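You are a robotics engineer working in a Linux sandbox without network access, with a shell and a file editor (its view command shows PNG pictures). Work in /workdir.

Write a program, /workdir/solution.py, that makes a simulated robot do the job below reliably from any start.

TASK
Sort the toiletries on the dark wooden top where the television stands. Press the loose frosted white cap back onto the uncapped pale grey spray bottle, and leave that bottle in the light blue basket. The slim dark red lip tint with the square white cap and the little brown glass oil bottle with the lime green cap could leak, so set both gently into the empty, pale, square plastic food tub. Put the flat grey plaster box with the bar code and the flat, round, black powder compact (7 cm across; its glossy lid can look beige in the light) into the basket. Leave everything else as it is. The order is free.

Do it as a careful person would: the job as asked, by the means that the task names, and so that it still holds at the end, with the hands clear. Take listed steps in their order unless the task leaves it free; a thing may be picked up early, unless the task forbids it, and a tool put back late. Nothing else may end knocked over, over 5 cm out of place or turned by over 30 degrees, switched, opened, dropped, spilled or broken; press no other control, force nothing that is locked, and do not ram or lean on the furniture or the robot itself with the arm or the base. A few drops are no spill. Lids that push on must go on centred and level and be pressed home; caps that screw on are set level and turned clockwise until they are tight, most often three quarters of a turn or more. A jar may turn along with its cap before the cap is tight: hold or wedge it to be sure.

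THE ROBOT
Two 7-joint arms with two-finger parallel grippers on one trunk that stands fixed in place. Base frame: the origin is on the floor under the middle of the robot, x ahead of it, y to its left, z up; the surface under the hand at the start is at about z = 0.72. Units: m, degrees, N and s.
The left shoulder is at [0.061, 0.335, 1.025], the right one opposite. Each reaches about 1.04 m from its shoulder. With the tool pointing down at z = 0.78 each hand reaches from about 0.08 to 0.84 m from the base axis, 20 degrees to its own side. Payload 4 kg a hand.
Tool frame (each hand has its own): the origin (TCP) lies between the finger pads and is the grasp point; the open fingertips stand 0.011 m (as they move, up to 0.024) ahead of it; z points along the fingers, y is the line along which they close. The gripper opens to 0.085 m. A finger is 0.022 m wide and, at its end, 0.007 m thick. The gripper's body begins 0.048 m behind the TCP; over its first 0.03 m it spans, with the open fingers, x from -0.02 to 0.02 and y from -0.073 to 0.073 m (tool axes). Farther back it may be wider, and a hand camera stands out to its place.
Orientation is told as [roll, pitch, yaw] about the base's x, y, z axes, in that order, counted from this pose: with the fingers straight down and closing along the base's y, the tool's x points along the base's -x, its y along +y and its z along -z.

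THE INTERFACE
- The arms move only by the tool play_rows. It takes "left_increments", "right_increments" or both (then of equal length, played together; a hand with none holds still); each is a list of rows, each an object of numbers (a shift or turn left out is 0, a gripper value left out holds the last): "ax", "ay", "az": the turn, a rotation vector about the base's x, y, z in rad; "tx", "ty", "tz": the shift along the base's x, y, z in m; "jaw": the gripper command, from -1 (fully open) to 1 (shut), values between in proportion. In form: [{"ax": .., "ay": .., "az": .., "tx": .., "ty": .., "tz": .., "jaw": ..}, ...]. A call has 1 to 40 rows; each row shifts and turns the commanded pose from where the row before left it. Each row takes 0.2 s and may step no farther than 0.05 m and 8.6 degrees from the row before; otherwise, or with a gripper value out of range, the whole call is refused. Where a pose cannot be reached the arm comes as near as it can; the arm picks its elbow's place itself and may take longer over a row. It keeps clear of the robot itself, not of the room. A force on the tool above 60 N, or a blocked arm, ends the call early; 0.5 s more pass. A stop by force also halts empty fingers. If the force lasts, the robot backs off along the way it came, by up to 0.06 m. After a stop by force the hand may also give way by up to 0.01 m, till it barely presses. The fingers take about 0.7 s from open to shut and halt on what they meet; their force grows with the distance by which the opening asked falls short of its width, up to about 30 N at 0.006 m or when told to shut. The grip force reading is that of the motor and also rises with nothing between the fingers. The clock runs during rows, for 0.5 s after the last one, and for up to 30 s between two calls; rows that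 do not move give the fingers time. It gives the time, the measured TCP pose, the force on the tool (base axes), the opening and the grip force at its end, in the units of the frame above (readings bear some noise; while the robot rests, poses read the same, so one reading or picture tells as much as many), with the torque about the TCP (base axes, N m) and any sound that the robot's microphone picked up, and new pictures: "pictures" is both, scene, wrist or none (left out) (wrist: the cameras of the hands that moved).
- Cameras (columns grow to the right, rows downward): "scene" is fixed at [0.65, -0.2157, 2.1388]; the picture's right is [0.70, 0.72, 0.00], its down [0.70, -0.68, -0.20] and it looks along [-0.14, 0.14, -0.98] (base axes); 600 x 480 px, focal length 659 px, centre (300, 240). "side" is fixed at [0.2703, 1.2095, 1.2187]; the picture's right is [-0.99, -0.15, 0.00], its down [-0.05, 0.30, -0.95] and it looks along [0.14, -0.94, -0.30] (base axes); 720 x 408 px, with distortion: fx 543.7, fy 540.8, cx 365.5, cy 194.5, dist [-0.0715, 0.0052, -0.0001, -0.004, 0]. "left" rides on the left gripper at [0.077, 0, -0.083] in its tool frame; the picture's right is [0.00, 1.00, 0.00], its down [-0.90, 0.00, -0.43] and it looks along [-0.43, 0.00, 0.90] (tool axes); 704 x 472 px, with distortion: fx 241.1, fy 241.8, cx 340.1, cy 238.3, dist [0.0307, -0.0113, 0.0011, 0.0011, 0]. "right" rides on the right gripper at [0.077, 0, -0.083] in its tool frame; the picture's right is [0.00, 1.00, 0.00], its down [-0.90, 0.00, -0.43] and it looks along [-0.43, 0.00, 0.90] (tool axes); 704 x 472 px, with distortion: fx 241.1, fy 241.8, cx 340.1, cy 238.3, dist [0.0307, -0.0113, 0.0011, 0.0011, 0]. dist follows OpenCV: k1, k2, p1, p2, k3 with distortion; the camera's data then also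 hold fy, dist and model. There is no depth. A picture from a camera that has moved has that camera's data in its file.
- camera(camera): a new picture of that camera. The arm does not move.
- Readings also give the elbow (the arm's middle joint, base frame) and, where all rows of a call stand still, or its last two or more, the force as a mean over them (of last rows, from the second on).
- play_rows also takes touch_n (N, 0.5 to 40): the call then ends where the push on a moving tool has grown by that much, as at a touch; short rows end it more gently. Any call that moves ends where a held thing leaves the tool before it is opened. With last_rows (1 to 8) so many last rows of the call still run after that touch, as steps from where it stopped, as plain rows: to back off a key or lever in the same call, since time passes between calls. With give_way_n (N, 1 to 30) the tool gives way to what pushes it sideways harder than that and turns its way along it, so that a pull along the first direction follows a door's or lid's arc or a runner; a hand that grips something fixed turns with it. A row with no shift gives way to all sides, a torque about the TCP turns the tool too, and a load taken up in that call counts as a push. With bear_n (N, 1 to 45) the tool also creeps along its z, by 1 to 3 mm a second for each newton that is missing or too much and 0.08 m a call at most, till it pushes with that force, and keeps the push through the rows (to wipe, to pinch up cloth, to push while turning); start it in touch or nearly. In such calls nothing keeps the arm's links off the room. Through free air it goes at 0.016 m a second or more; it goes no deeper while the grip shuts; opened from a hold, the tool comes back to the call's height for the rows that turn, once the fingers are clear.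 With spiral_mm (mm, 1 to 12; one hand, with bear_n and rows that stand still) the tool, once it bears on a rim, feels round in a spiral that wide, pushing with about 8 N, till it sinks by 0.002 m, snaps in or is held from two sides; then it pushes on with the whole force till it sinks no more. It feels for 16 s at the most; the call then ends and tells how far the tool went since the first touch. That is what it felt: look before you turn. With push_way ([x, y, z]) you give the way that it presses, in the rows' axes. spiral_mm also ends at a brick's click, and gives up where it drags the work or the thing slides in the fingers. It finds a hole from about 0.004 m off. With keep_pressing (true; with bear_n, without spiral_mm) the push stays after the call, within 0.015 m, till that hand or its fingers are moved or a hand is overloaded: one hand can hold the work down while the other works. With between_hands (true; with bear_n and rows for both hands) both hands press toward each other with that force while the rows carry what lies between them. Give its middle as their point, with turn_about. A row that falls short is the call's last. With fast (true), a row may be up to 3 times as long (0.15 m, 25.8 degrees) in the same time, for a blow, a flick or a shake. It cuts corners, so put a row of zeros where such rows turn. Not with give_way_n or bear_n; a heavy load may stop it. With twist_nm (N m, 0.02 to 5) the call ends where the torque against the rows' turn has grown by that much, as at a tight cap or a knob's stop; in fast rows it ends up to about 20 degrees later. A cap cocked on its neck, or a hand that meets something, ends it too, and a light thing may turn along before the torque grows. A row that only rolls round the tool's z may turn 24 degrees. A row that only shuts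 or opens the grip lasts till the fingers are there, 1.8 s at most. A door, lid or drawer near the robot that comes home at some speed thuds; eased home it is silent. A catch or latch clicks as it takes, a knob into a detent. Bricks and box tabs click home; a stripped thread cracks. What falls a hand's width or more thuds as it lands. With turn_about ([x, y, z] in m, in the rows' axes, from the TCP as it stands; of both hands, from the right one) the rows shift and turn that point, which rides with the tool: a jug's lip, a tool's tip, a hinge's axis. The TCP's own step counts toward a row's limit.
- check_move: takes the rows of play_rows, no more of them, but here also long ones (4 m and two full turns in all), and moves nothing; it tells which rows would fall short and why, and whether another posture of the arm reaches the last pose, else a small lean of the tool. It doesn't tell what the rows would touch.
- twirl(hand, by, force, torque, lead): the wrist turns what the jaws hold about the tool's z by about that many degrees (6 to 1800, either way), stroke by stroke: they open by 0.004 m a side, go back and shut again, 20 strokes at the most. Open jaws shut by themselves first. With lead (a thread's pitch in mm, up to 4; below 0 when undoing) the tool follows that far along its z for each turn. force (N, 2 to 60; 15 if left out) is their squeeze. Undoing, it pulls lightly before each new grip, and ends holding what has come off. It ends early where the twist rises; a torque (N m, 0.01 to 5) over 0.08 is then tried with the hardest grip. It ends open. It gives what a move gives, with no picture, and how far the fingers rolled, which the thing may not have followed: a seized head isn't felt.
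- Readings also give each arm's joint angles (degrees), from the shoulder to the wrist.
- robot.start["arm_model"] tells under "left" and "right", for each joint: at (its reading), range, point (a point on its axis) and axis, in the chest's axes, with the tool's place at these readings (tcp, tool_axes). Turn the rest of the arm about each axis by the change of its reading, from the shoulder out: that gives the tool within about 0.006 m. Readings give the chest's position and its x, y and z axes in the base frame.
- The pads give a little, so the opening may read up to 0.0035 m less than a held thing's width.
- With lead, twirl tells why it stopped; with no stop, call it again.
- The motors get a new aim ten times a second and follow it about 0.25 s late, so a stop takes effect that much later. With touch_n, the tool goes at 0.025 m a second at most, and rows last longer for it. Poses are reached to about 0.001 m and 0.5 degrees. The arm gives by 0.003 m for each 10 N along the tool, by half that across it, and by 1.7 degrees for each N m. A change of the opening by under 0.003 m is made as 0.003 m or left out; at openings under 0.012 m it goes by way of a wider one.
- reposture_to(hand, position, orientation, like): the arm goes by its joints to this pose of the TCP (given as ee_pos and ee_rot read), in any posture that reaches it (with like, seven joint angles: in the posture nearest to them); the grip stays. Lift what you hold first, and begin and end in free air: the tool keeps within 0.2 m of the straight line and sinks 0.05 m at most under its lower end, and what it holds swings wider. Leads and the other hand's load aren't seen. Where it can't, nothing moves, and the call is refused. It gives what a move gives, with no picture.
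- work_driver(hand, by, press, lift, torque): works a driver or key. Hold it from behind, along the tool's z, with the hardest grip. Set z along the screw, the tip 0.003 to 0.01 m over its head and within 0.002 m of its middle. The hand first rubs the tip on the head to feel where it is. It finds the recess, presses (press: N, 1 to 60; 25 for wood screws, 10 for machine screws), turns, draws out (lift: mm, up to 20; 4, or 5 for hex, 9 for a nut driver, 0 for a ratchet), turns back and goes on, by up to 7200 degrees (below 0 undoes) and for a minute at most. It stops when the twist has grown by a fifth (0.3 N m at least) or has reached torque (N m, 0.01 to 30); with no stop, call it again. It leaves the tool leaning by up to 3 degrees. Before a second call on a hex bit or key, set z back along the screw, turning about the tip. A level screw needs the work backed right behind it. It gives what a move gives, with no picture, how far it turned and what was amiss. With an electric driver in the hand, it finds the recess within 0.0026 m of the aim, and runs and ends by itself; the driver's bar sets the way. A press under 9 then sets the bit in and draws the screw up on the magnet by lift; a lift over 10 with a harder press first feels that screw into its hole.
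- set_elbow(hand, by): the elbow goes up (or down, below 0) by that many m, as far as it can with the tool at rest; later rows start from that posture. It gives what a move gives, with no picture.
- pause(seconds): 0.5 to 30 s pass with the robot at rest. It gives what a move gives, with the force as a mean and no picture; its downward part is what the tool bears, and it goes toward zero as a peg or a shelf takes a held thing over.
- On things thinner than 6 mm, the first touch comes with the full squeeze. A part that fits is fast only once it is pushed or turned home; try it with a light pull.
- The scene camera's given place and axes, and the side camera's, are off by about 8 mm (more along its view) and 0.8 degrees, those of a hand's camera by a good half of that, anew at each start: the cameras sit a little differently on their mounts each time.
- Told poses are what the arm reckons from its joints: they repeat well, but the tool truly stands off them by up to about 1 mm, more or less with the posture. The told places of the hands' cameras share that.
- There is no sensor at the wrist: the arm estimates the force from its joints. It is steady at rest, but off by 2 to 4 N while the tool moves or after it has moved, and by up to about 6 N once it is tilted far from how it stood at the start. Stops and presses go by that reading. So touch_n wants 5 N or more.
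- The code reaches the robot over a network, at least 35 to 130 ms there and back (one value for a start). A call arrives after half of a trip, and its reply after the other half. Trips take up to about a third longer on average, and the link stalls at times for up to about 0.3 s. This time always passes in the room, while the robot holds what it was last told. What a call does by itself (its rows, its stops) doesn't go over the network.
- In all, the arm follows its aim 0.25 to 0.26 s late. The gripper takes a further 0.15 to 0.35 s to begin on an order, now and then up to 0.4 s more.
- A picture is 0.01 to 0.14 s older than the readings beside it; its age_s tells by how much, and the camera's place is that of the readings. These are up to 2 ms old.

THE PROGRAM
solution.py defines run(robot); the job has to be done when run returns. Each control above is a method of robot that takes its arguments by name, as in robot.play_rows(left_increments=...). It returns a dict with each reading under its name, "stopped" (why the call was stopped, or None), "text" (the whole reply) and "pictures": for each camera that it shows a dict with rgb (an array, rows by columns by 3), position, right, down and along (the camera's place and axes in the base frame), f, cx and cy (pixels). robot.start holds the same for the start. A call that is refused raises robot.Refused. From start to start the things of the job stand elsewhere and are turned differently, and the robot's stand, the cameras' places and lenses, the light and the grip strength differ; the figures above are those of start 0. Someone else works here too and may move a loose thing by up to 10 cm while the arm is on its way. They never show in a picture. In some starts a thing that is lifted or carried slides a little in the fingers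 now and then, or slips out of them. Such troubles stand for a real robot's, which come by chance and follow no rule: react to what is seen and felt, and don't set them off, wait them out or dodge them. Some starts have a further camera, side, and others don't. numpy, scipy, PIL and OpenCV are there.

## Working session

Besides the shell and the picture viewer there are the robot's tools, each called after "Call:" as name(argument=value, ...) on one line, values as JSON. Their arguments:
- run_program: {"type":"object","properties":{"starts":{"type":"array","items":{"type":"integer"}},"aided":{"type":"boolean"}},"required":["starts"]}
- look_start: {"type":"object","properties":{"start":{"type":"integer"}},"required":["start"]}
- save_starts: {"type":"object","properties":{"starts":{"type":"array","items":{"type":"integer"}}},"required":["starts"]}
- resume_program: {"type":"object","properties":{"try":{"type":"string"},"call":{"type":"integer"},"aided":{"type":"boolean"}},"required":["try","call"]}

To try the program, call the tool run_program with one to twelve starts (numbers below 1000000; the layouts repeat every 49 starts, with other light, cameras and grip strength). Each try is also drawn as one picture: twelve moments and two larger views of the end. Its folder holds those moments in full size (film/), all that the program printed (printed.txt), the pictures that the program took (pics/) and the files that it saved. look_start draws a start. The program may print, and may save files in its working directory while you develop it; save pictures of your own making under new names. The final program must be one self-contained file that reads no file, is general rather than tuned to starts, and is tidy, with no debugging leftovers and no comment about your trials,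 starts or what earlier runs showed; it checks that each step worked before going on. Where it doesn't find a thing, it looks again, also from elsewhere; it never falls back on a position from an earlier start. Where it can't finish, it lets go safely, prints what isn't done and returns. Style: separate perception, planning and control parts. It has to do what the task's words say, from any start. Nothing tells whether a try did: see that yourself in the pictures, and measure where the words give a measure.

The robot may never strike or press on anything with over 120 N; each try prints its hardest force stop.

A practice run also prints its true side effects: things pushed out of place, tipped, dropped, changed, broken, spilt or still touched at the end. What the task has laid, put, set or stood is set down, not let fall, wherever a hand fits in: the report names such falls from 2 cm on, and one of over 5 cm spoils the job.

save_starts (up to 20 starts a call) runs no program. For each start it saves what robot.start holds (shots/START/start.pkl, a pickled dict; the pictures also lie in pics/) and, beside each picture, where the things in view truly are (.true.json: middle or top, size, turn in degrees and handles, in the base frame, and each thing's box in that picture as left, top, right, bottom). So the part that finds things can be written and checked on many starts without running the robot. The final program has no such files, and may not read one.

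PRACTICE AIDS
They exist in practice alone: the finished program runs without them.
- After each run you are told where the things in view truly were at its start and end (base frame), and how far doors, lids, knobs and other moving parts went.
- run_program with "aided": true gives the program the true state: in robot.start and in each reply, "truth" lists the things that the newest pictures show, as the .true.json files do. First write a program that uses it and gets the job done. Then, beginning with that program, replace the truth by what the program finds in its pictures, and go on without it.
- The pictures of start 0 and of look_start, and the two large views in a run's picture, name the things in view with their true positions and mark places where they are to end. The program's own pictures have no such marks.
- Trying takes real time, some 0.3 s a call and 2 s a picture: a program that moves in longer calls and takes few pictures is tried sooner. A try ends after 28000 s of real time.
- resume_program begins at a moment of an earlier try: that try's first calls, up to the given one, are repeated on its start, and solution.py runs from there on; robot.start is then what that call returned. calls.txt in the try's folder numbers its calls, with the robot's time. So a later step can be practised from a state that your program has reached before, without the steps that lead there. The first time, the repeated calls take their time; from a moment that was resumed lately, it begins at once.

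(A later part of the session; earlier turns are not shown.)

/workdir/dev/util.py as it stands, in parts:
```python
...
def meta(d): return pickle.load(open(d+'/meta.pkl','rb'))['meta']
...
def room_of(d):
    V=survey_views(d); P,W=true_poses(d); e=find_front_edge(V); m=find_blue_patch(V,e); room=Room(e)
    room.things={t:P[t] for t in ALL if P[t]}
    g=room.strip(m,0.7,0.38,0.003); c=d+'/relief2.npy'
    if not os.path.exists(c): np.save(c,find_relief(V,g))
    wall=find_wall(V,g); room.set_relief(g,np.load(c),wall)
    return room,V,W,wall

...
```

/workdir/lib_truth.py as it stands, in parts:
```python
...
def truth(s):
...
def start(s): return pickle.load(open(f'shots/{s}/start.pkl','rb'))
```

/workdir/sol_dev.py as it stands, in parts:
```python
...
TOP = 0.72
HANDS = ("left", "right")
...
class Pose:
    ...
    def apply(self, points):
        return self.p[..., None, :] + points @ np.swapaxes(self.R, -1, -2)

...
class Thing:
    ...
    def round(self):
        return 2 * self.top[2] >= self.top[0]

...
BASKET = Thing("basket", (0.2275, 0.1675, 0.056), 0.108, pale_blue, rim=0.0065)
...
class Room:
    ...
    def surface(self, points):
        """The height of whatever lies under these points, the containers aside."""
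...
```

```bash
cd /workdir && cat > dev/tmp.py <<'E'
from dev.util import *
for d in sorted(glob.glob('runs/01[67]*')):
    M=meta(d)
    for side in HANDS:
        q=np.array([m['joint angles'] for m in M if m['side']==side])
        if len(q): print(d[5:],side[0],len(q),'J1',q[:,0].min().round(),q[:,0].max().round(),'J2',q[:,1].min().round(),'J3',q[:,2].min().round(),q[:,2].max().round(),'last',q[-1].round().astype(int).tolist())
st=start(22); m=st['arm_model']; print(m.keys(), m['left'].keys() if hasattr(m['left'],'keys') else m['left'])
print(m['left'])
E
python -m dev.tmp
```

```text
016_start1 l 30 J1 -73.0 61.0 J2 1.0 J3 -56.0 32.0 last [47, 1, 7, 110, 0, 70, 0]
016_start1 r 26 J1 -70.0 36.0 J2 12.0 J3 -55.0 24.0 last [21, 35, -26, 101, 46, 50, 77]
016_start14 l 42 J1 -13.0 64.0 J2 17.0 J3 -36.0 33.0 last [18, 55, -36, 58, 27, 67, 21]
016_start14 r 13 J1 39.0 66.0 J2 1.0 J3 -14.0 26.0 last [66, 2, -14, 109, 0, 70, -1]
016_start4 l 42 J1 -21.0 64.0 J2 17.0 J3 -35.0 34.0 last [19, 56, -34, 58, 26, 66, 23]
016_start4 r 13 J1 27.0 50.0 J2 1.0 J3 -31.0 5.0 last [50, 2, -31, 109, 2, 70, -1]
016_start41 l 37 J1 -9.0 64.0 J2 17.0 J3 -38.0 32.0 last [9, 53, -38, 66, 30, 54, 6]
016_start41 r 13 J1 39.0 65.0 J2 1.0 J3 -15.0 28.0 last [65, 2, -15, 109, 1, 70, 0]
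017_start11 l 44 J1 -89.0 57.0 J2 12.0 J3 -44.0 35.0 last [-3, 32, 34, 102, -34, 51, -96]
017_start11 r 5 J1 35.0 35.0 J2 0.0 J3 26.0 26.0 last [35, 0, 26, 111, 0, 69, 1]
017_start20 l 15 J1 -11.0 49.0 J2 38.0 J3 -28.0 26.0 last [15, 41, -28, 78, 18, 50, 6]
017_start20 r 7 J1 30.0 52.0 J2 12.0 J3 -2.0 12.0 last [50, 14, 12, 121, 16, 60, -138]
017_start21 l 33 J1 -11.0 60.0 J2 9.0 J3 -32.0 45.0 last [-11, 56, -32, 49, 7, 39, 28]
017_start21 r 10 J1 11.0 44.0 J2 5.0 J3 -29.0 -3.0 last [27, 10, -15, 100, 3, 70, -3]
017_start22 l 36 J1 136.0 175.0 J2 -88.0 J3 96.0 175.0 last [136, -10, 145, 102, 6, 70, -3]
017_start22 r 22 J1 -2.0 51.0 J2 -14.0 J3 -55.0 -3.0 last [36, 50, -16, 62, 34, 74, 72]
017_start32 l 9 J1 -16.0 38.0 J2 9.0 J3 -37.0 17.0 last [-13, 9, 8, 101, -1, 70, 1]
017_start32 r 28 J1 -9.0 49.0 J2 6.0 J3 -52.0 4.0 last [-9, 30, -51, 103, 26, 60, 18]
017_start36 l 12 J1 -86.0 36.0 J2 18.0 J3 -17.0 54.0 last [-86, 18, 32, 92, -9, 73, 10]
017_start36 r 7 J1 50.0 74.0 J2 -7.0 J3 -17.0 6.0 last [50, -7, -17, 117, -2, 70, 4]
017_start42 l 31 J1 -11.0 48.0 J2 9.0 J3 -24.0 30.0 last [5, 9, 6, 101, -1, 71, 1]
017_start42 r 24 J1 7.0 48.0 J2 5.0 J3 -23.0 4.0 last [16, 44, -7, 115, -1, 41, -15]
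017_start46 l 6 J1 -25.0 62.0 J2 19.0 J3 -34.0 35.0 last [25, 26, 21, 102, 9, 39, -53]
017_start46 r 11 J1 -70.0 57.0 J2 18.0 J3 -46.0 30.0 last [-70, 30, -36, 101, 3, 40, 48]
dict_keys(['left', 'right']) dict_keys(['at', 'range', 'point', 'axis', 'slides', 'tcp', 'tool_axes'])
{'at': [126.18, -31.88, 73.99, 93.32, 30.67, 95.46, 128.32], 'range': [[-175.0, 175.0], [-126.0, 126.0], [-175.0, 175.0], [2.0, 145.0], [-175.0, 175.0], [-117.0, 117.0], [-175.0, 175.0]], 'point': [[0.06, 0.33, -0.1284], [0.0643, 0.3268, 0.0], [0.1351, 0.4127, 0.1786], [0.1962, 0.4993, 0.3605], [0.3206, 0.3335, 0.3838], [0.386, 0.2508, 0.394], [0.3859, 0.2506, 0.2266]], 'axis': [[0.0, 0.0, -1.0], [0.8072, -0.5903, 0.0], [0.3118, 0.4263, 0.8492], [0.7045, 0.496, -0.5077], [0.6184, -0.7799, 0.0963], [0.7836, 0.6213, 0.0], [0.0007, -0.0008, -1.0]], 'slides': [False, False, False, False, False, False, False], 'tcp': [0.386, 0.2505, 0.0845], 'tool_axes': [[-1.0, -0.0016, -0.0007], [-0.0016, 1.0, -0.0008], [0.0007, -0.0008, -1.0]]}
```

```bash
cd /workdir && ls runs/017_start22 runs/017_start22/film | head -40; tail -32 runs/017_start22/log.txt | cut -c1-220; cat dev/relief_show.py
```

```text
runs/017_start22:
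calls.txt
film
film.png
log.txt
meta.pkl
pics
printed.txt
solution.py

runs/017_start22/film:
00_0s.png
01_17s.png
02_34s.png
03_46s.png
04_81s.png
05_98s.png
06_118s.png
07_139s.png
08_165s.png
09_183s.png
10_219s.png
11_257s.png
183.2   lower 0.7605 False l [0.8885, 0.2028, 0.7602] h-10 l24 q[89, 65, -16] F[-1.3, 0.7, 0.4] o0.0842/0
183.2 confirm#40 powder compact False 0.12 0.88 err [-61.2, -47.0, -0.5] tilt 0
183.2 !! OutOfReach no free way for the left hand
191.5    X#183 set_elbow left hand out of reach, approached as far as the arm can: row 1
191.5 search powder compact err [-0.2, -0.4, -0.5] tilt 0
194.4 confirm#43 powder compact True 0.91 1.00 err [-0.5, -0.5, -0.5] tilt 0
199.6   lower 0.7605 False l [0.9468, 0.253, 0.7599] h-20 l38 q[44, 37, 10] F[-0.3, 1.0, -0.4] o0.0842/0
199.6 confirm#44 powder compact True 0.98 1.00 err [-0.5, -0.3, -0.5] tilt 0
201.5   lower 0.7387 False l [0.9473, 0.253, 0.7392] h-20 l38 q[44, 35, 10] F[-0.9, 1.1, -0.8] o0.0842/0
201.5 confirm#45 powder compact True 0.90 1.00 err [-0.2, -0.2, -0.5] tilt 0
203.7   grip l [0.9471, 0.2528, 0.74] h-20 l38 q[44, 35, 10] F[-1.3, 0.9, 1.4] o0.0677/25
203.7 confirm#46 powder compact True 0.86 1.00 err [-0.2, 0.2, -0.5] tilt 0
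203.7   tool frame [-6.8, 0.3, 20.1] [-6.5, -0.0, 19.3]
211.0    X#205 set_elbow left hand out of reach, approached as far as the arm can: row 1
211.0   in hand#47 err [2.0, 2.5, 5.9] tilt 7
211.0 confirm#47 basket True 0.89 1.00 err [-1.3, 0.0, 0.0] tilt 0
213.7   lower 0.8502 False l [0.5724, 0.0193, 0.85] h-129 l38 q[13, 80, 102] F[0.5, 0.1, 1.7] o0.0673/24
218.6   lower 0.8032 True l [0.5733, 0.0199, 0.8191] h-129 l38 q[13, 78, 103] F[0.3, 0.5, 3.7] o0.0673/24
221.5 PUT powder compact ([0.573, 0.003, 0.803], 26.0, 24) released [0.569 0.015 0.8  ] in basket [36.8, -24.5]
231.6 confirm#51 plaster box True 0.97 1.00 err [2.2, -0.2, 0.3] tilt 0
235.4   lower 0.7659 False r [0.2956, -0.1649, 0.7656] h5 l-20 q[15, 41, -40] F[0.1, -0.2, 0.2] o0.0723/0
235.4 confirm#52 plaster box True 0.96 1.00 err [2.6, 0.1, 0.3] tilt 0
237.2   lower 0.7486 False r [0.2957, -0.1644, 0.7492] h5 l-20 q[16, 38, -40] F[1.1, 0.7, 1.6] o0.0723/0
237.2 confirm#53 plaster box True 0.98 1.00 err [2.2, -0.1, 0.3] tilt 0
239.2   grip r [0.2958, -0.1644, 0.7495] h5 l-20 q[16, 38, -40] F[1.1, 0.5, 1.6] o0.0591/9
239.2 confirm#54 plaster box True 0.98 1.00 err [3.0, -0.2, 0.3] tilt 0
239.2   tool frame [7.2, 0.5, 28.8] [7.5, 0.0, 28.3]
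246.5   in hand#55 err [-1.5, 2.1, 7.8] tilt 8
246.5 confirm#55 basket True 0.82 1.00 err [-1.3, 1.6, 0.0] tilt 0
249.3   lower 0.8581 False r [0.5725, 0.0087, 0.8584] h130 l-20 q[34, 70, 70] F[-0.4, 0.8, 1.4] o0.0591/10
251.5   lower 0.8111 True r [0.574, 0.0086, 0.8506] h129 l-20 q[35, 69, 70] F[-1.1, 0.0, 2.0] o0.0591/10
253.8 PUT plaster box ([0.586, -0.006, 0.821], 35.0, 23) released [0.576 0.007 0.821] in basket [37.5, -36.5]
from dev.util import *
ims=[]
for d in sys.argv[1:]:
    room,V,W,wall=room_of(d); r=np.clip((np.nan_to_num(room.relief,posinf=1)-TOP)/0.19,0,1)
    im=cv2.applyColorMap(np.uint8(255*r),cv2.COLORMAP_TURBO)
    for t,p in room.things.items():
        for q in room.grid.index(p.apply(outline(*t.footprint,0.004)[0])): im[int(round(q[0])),int(round(q[1]))]=255
    ims.append(cv2.resize(im[10:115,70:-20][::-1,::-1],None,fx=3.5,fy=3.5,interpolation=cv2.INTER_NEAREST))
mont(ims,'pics/m.png',1)
```

```bash
cd /workdir && python - <<'E'
from dev.util import *
M=meta('runs/017_start22'); print(len(M))
E
python -m dev.pic runs/017_start22 47 48 49 55 56 57
```

```text
58
```

View /workdir/pics/m.png

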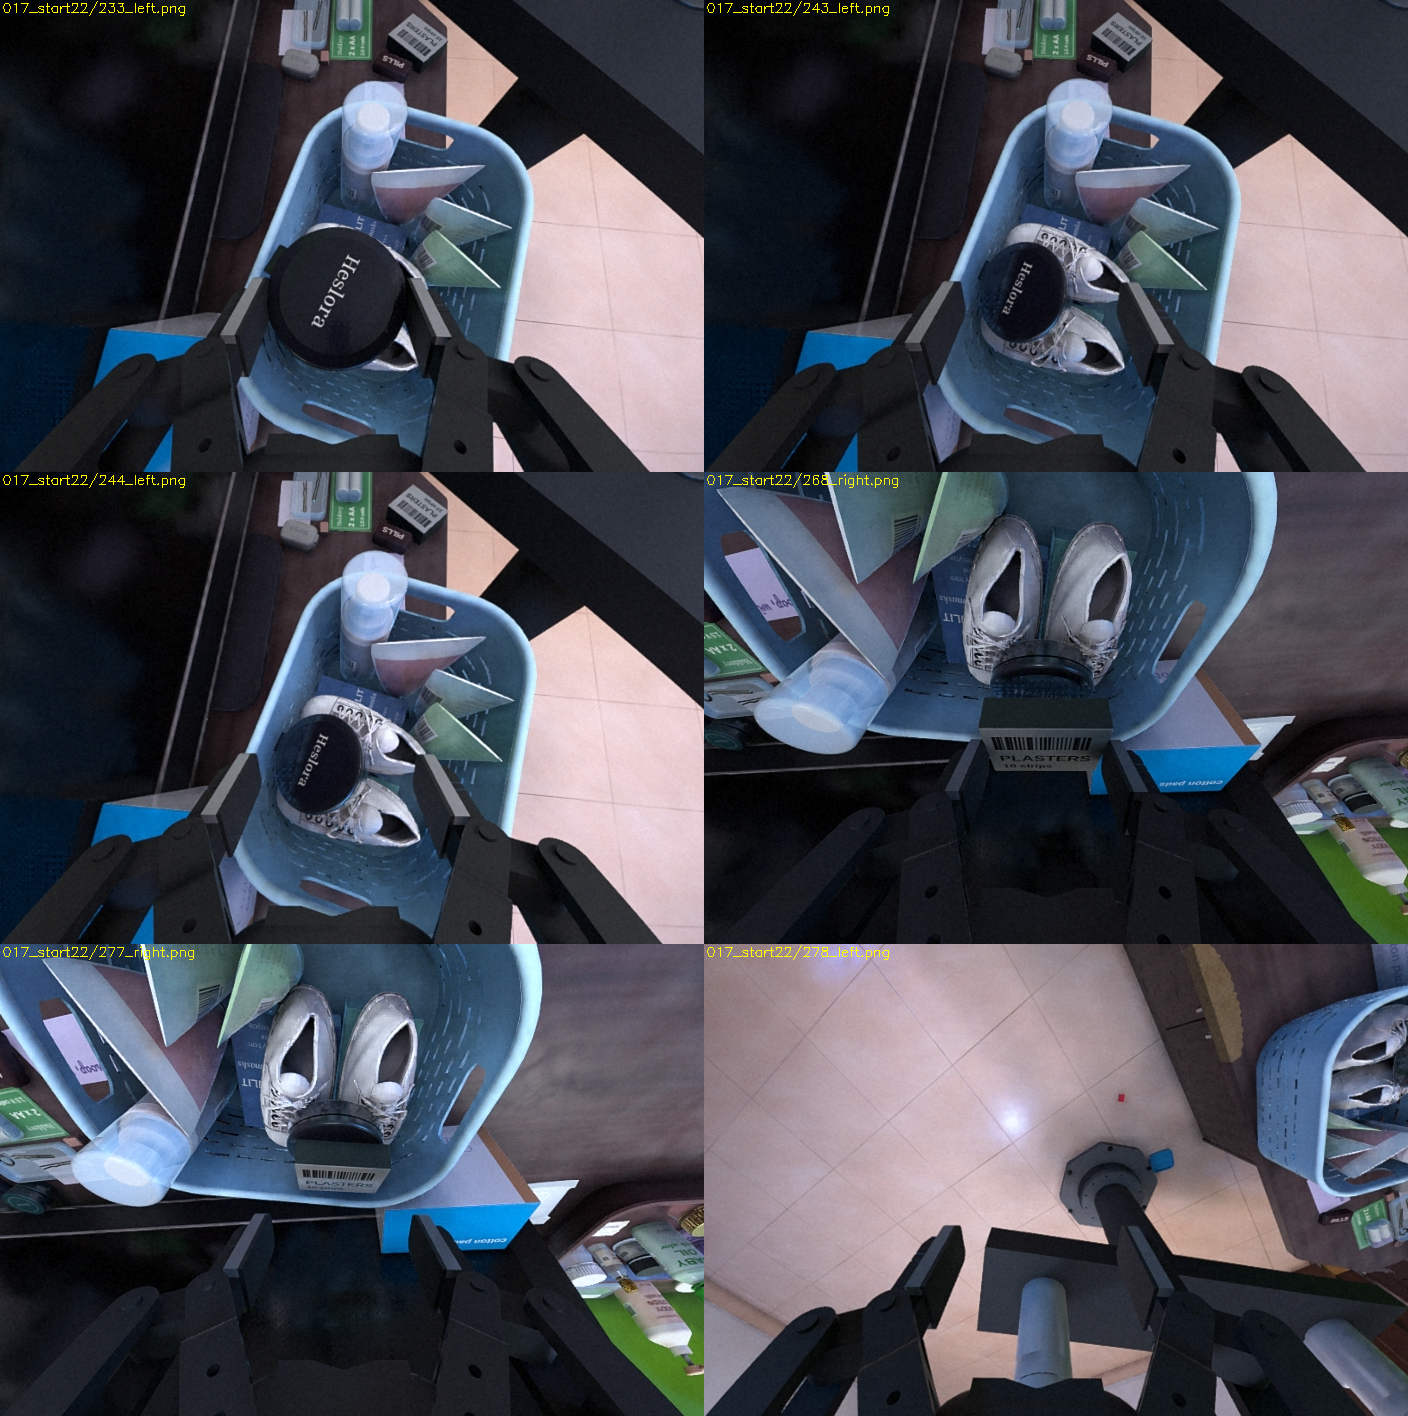

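```bash
cd /workdir && cat > dev/tmp.py <<'E'
from dev.util import *
T=truth(0)
for k,t in T.items():
    if any(w in k for w in ('shoe','basket','tube','mask','sachet','plaster','compact','food','wash','cream')): print(k,{a:b for a,b in t.items() if a not in('name','box')})
room,V,W,wall=room_of('runs/017_start22')
b=room.things[BASKET]
xs=np.arange(-0.11,0.111,0.006); ys=np.arange(0.078,-0.079,-0.006)
print('    ',' '.join('%3d'%(x*1000) for x in xs))
for y in ys:
    P=b.apply(np.array([[x,y,0] for x in xs])); h=room.surface(P)
    print('%4d'%round(y*1000),' '.join('%3d'%((v-TOP)*1000) if v>TOP+0.004 else '  .' for v in np.minimum(h,1)))
E
python -m dev.tmp
```

```text
food box {'centre': [0.574, 0.371, 0.745], 'size': [0.092, 0.092, 0.05], 'yaw': 168.0, 'tilt': 0, 'foot_top_z': [0.72, 0.77]}
powder compact {'centre': [0.475, 0.087, 0.725], 'size': [0.068, 0.068, 0.011], 'yaw': -103.0, 'tilt': 0, 'foot_top_z': [0.72, 0.731]}
plastic basket {'centre': [0.46, -0.117, 0.774], 'size': [0.221, 0.161, 0.109], 'yaw': -103.0, 'tilt': 0, 'foot_top_z': [0.72, 0.829], 'handles': [[0.485, -0.011, 0.823], [0.436, -0.223, 0.823]]}
plaster box {'centre': [0.422, -0.412, 0.729], 'size': [0.06, 0.047, 0.018], 'yaw': -40.0, 'tilt': 0, 'foot_top_z': [0.72, 0.738]}
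body scrub tube {'centre': [0.438, -0.18, 0.782], 'size': [0.078, 0.035, 0.098], 'yaw': -171.0, 'tilt': 180, 'foot_top_z': [0.733, 0.831]}
day cream tube {'centre': [0.406, -0.153, 0.78], 'size': [0.054, 0.03, 0.094], 'yaw': 161.0, 'tilt': 180, 'foot_top_z': [0.733, 0.827]}
shoe-0.120 {'centre': [0.482, -0.12, 0.774], 'corners': [[0.529, -0.125, 0.764], [0.432, -0.091, 0.764], [0.423, -0.11, 0.764], [0.521, -0.148, 0.766]], 'top_z': 0.81}
face wash tube {'centre': [0.412, -0.12, 0.782], 'size': [0.052, 0.03, 0.098], 'yaw': 140.0, 'tilt': 180, 'foot_top_z': [0.733, 0.831]}
shoe-0.062 {'centre': [0.491, -0.062, 0.774], 'corners': [[0.539, -0.056, 0.766], [0.435, -0.044, 0.764], [0.434, -0.065, 0.764], [0.535, -0.08, 0.764]], 'top_z': 0.81}
     -110 -104 -97 -91 -85 -79 -73 -67 -61 -55 -49 -43 -37 -31 -25 -19 -13  -7  -1   4  10  16  22  28  34  40  46  52  58  64  70  76  82  88  94 100 106
  78 110 110   .   .   .   .   .   .   .   .   .   .   .   .   .   .   .   .   .   .   .   .   .   .   .   .   .   .   .   .   .   .   .   .   .   .   .
  72 110   .   .   .   .   .   .   .   .   .   .   .   .   .   .   .   .   .   .   .   .   .   .   .   .   .   .   .   .   .   .   .   .   .   .   .   .
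  66   6   .   .   .   .   .   .  62  65  71  71  62  42  42  45  62  65  68  68  68  68  68  50   .   .  42  42  83  83   .   .   .   .   .   .   .   .
  60   .   .   .   .   .   .  68  71  71  71  71  65  60  42  45  65  68  68  71  71  71  68  65   .   .  42  42   .  83   . 135 135   .   .   .   .   .
  54   .   .   .   .  71  68  68  74  74  71  68  68  54  42  65  71  71  71  77  71  71  71  68   .   .   .   .   .   . 135 135 135 135 135   .   .   .
  48   .   .   .   .  71  68  74  74  74  71  71  74  65  45  45  71  74  77  77  74  74  77  68  48   .  36  36   . 135 135 135 135 135 135 135   .   .
  42   .   .   .   .  68  71  74  77  77  77  77  74  68  68  54  71  77  80  80  77  77  77  74  54  50   .  36   . 135 135 135 135 135 135 135   .   .
  36   .   .   .  68  68  74  80  80  80  83  77  77  71  65  65  74  80  80  83  83  80  77  71  54   .   .   .   . 135 135 135 135 135 135 135   .   .
  30   .   .   .   .  71  74  80  80  83  83  80  77  74  71  71  77  83  83  83  83  80  80  60  56   .   .   .   . 135 135 135 135 135 135 135   .   .
  24   .   .   .   .  83  77  80  86  86  86  80  80  74  71  77  86  89  86  89  86  83  80  62   .   .   .   .   . 135 135 135 135 135 135 135   .   .
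  18   .   .   .   .  80  83  80  89  92  92  89  86  83   .  80  86  95  92  92  92  89  80   .   .   .   .   .   .  95 135 135 135 135   .   .   .   .
  12   .   .   .   .  80  83  89  92  95  95  92  86  83  77  83  86  95  95  95  92  92  83   .   .   .   .   .  95 113 113   .   .   .   .   .   .   .
   6   .   .   .   .   .  83  89  95  95  98  95  92  83  80  80  89  95  95  95  92  92  77   .   .   .   .   .  95 113 113  98  77   .   .   .   .   .
   0   .   .   .   .   .  68  89  95  98  98  95  92  86   .   .  95  95 101  98  95  92  86   .   .   .   .   .  92  95 113 110  77   .   .   .   .   .
  -6   .   .   .   .   .  92  89  95  98  98  95  92  83  48   .  95  95  98  98  95  92  56   .   .   .   .   .   . 107 113 113  74  74   .   .   .   .
 -12   .   .   .   .   .   .  89  98  98  98  95  77  83   .   .  95  95  98  95  95  83   .   .  42  39  39  42   .  95 113 113  92   .   .   .   .   .
 -18   .   .   .   .   .  77  95  95  95  98  95  83  50  48   .  95  95  92  95  92  86   .  92  95   .   . 110 110  95 110 113  92   .   .   .   .   .
 -24   .   .   .   .   .   .  95  95  95  92  92  92   .   .   .  95  95  92  92  89  77  95 110 101   .   . 107 110   .  98 113 113  92   .   .   .   .
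 -30   .   .   .   .   .   .   .  95  95  92  92  77   .   .  42  92  92  92  89  83  86  89 113  89   . 104 113 110   . 101 113 113 110   .   .   .   .
 -36   .   .   .   . 103 103 103   .  89  92  92  80  80   .   .  86  89  89  83  83 107 113  86   .   . 110 110   .   .   .  98 113 113   .   .   .   .
 -42   .   .   . 103 103 103 103 103  89  89  74   .   .   .   .   .  86  80  80  74 113 113  83   .   .   . 110 110   .   .  95 117 113   .   .   .   .
 -48   .   .   . 103 103 103 103 103   .  56   .   .   .   .   .   .   .   .  74  86 113 113   .   . 107 110 110 110   .   .   .   . 104   .   .   .   .
 -54   .   .   .   . 103 103 103   .   .   .   .  74   .   .   .   .   .  56  60 113 113  86   .   .   . 110 110 110   .   .   .   .   .   .   .   .   .
 -60   .   .   .   .   . 103   .   .   .   .   .   .   .   .   .   .   .   .  77 113 113  56   .   .   . 110 110   .   .   .   .   .   .   .   .   .   .
 -66   .   .   .   .   .   .   .   .   .   .   .   .   .   .   .   .   .   .  77 113 110  56   .   .   . 110 110   .   .   .   .   .   .   .   .   .   .
 -72   .   .   .   .   .   .   .   .   .   .   .   .   .   .   .   .   .   .   .   .   .   .   .   .   .   .   .   .   .   .   .   .   .   .   .   .   .
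 -78   .   .   .   .   .   .   .   .   .   .   .   .   .   .   .   .   .   .   .   .   .   .   .   .   .   .   .   .   .   .   .   .   .   .   .   .   .
```

View /workdir/start0/pics/000_left.png

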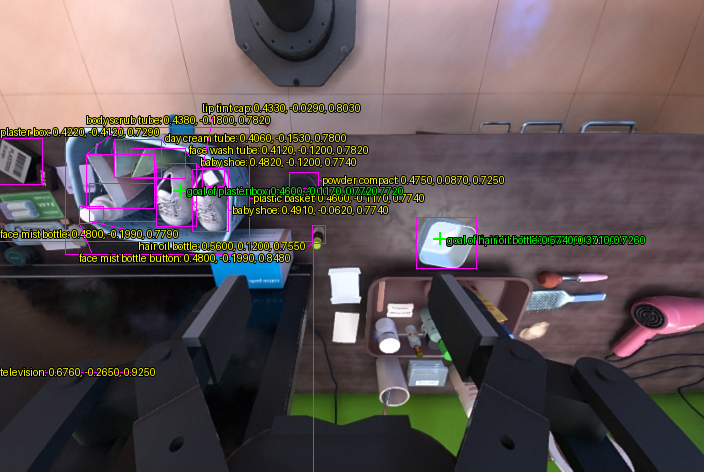

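```bash
cd /workdir && for d in runs/01[3-7]_*; do echo -n "${d#runs/}: "; grep -h "in hand" $d/log.txt 2>/dev/null | sed 's/.*err //; s/ //g; s/tilt/t/' | tr '\n' ' '; echo; done | cut -c1-330; grep -h "grip\|in hand\|PUT\|press" runs/017_start22/log.txt | cut -c1-150
```

```text
013_start1: 
013_start12: 
013_start14: 
013_start35: 
013_start4: 
013_start41: 
014_start0: [1.4,-0.6,1.2]t0 [-0.5,1.0,0.8]t1 [-0.3,-0.3,1.6]t1 [0.5,-0.3,0.9]t0 [0.1,-0.3,1.4]t0 [0.4,-1.2,1.8]t0 [0.7,-0.6,1.7]t1 [0.1,-0.1,0.7]t0 [-0.1,-0.4,0.5]t0 [0.0,-0.3,0.7]t0 [-0.3,-0.8,1.3]t0 [0.3,-0.6,1.1]t1 [0.6,-0.8,1.2]t1 [0.6,-1.3,1.3]t1 [0.8,-0.3,1.2]t1 [0.6,-0.8,1.1]t1 [0.6,-0.3,1.1]t1 [0.9,-0.7,1.3]t1 [0.3,-0.1
015_start1: 
015_start12: [1.7,-3.1,0.7]t0 [1.8,1.2,2.8]t0 [0.1,-0.3,-0.6]t0 [-0.2,0.3,0.5]t1 [2.8,-0.9,0.5]t1 
015_start14: 
015_start35: [0.8,-1.3,0.6]t0 [-2.0,-2.2,2.6]t1 [3.5,1.3,1.5]t1 [1.1,0.4,2.8]t0 [-1.4,-0.6,2.4]t2 
015_start4: [-0.5,-1.5,1.1]t0 [-0.5,-1.7,0.5]t0 [-1.2,-2.5,1.0]t0 [-0.3,-2.2,0.6]t0 [-0.4,-2.2,0.7]t0 [0.5,0.4,1.9]t3 [1.8,-1.0,0.0]t1 [1.3,-0.6,0.2]t1 [1.7,-1.2,0.1]t1 [2.2,-0.9,0.0]t1 [1.2,1.0,-0.1]t1 [1.7,-2.3,0.0]t1 
015_start41: 
016_start1: [0.2,-0.4,0.3]t0 [0.6,0.0,2.2]t0 [1.7,-3.4,0.6]t0 [-0.8,-0.5,0.3]t0 [0.6,-0.2,0.9]t0 
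016_start14: [1.1,-1.8,0.3]t0 [0.4,-0.2,2.4]t0 [1.5,-1.1,13.9]t1 [-0.2,2.8,0.6]t0 [-0.4,0.9,0.7]t0 
016_start4: [-1.6,-2.2,0.7]t0 [1.8,-0.3,2.1]t2 [0.7,0.4,-0.3]t1 [1.8,-1.5,0.1]t0 [1.1,-2.8,0.4]t0 
016_start41: [-0.0,0.6,-0.1]t1 [-2.8,0.8,1.5]t1 [-2.9,0.6,0.2]t0 [-1.2,2.0,-0.2]t0 
017_start11: [1.7,-2.2,0.4]t0 [-1.5,0.3,2.5]t0 [0.2,0.3,-0.0]t0 [-1.6,1.0,0.8]t0 
017_start20: [1.1,-1.4,0.8]t0 
017_start21: [0.5,-0.4,0.5]t0 [-0.7,0.5,1.3]t1 [-1.1,0.6,-0.6]t0 [-1.2,0.6,-0.3]t0 [-0.9,0.9,0.0]t0 [-0.7,0.8,-0.1]t0 [-1.6,0.9,-0.3]t0 [-1.2,1.3,0.6]t0 [-1.3,0.6,-1.4]t1 [-1.2,0.8,0.7]t1 
017_start22: [1.0,1.6,0.7]t0 [0.6,1.0,1.8]t0 [2.3,0.1,0.5]t0 [2.0,2.5,5.9]t7 [-1.5,2.1,7.8]t8 
017_start32: [-0.1,2.1,-3.2]t0 [1.0,2.3,-3.0]t0 [1.2,1.5,-3.0]t0 [0.0,1.7,-2.8]t0 [0.3,2.4,-3.1]t0 [0.7,2.3,-3.1]t0 [0.6,2.8,-3.3]t0 [1.0,1.7,-2.7]t0 [0.5,1.9,-7.4]t0 [0.2,1.9,-8.0]t0 [0.8,2.3,-7.6]t0 [0.6,1.6,-7.7]t0 [1.0,2.3,-12.1]t0 [0.6,2.1,-12.9]t0 [0.1,2.4,-12.7]t0 [0.5,2.4,-12.8]t0 
017_start36: 
017_start42: [0.7,1.6,0.7]t0 [0.4,1.8,0.2]t0 [0.8,1.4,0.0]t0 [0.3,2.4,0.9]t0 [0.6,-0.8,1.8]t0 [0.6,0.1,1.1]t0 [-2.8,1.8,-1.2]t3 
017_start46: 
 79.3   grip r [0.4456, -0.1495, 0.7609] h-80 l0 q[5, 29, -110] F[0.7, -0.2, -0.9] o0.0370/12
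 84.8   in hand#20 err [1.0, 1.6, 0.7] tilt 0
126.5   grip l [0.7622, 0.1183, 0.7823] h-70 l24 q[17, 54, 57] F[-0.3, -0.9, 0.1] o0.0208/26
131.6   in hand#27 err [0.6, 1.0, 1.8] tilt 0
140.8 PUT oil bottle ([0.747, 0.27, 0.758], -15.0, 0) released [0.747 0.271 0.723] in basket [322.9, 98.7]
157.6   grip l [0.569, 0.0976, 0.8327] h-110 l8 q[33, 60, 67] F[-0.3, 1.2, 0.8] o0.0182/18
164.9   in hand#35 err [2.3, 0.1, 0.5] tilt 0
173.7 PUT lip tint ([0.768, 0.301, 0.803], 10.0, 0) released [0.77  0.302 0.723] in basket [358.7, 112.7]
203.7   grip l [0.9471, 0.2528, 0.74] h-20 l38 q[44, 35, 10] F[-1.3, 0.9, 1.4] o0.0677/25
211.0   in hand#47 err [2.0, 2.5, 5.9] tilt 7
221.5 PUT powder compact ([0.573, 0.003, 0.803], 26.0, 24) released [0.569 0.015 0.8  ] in basket [36.8, -24.5]
239.2   grip r [0.2958, -0.1644, 0.7495] h5 l-20 q[16, 38, -40] F[1.1, 0.5, 1.6] o0.0591/9
246.5   in hand#55 err [-1.5, 2.1, 7.8] tilt 8
253.8 PUT plaster box ([0.586, -0.006, 0.821], 35.0, 23) released [0.576 0.007 0.821] in basket [37.5, -36.5]
```

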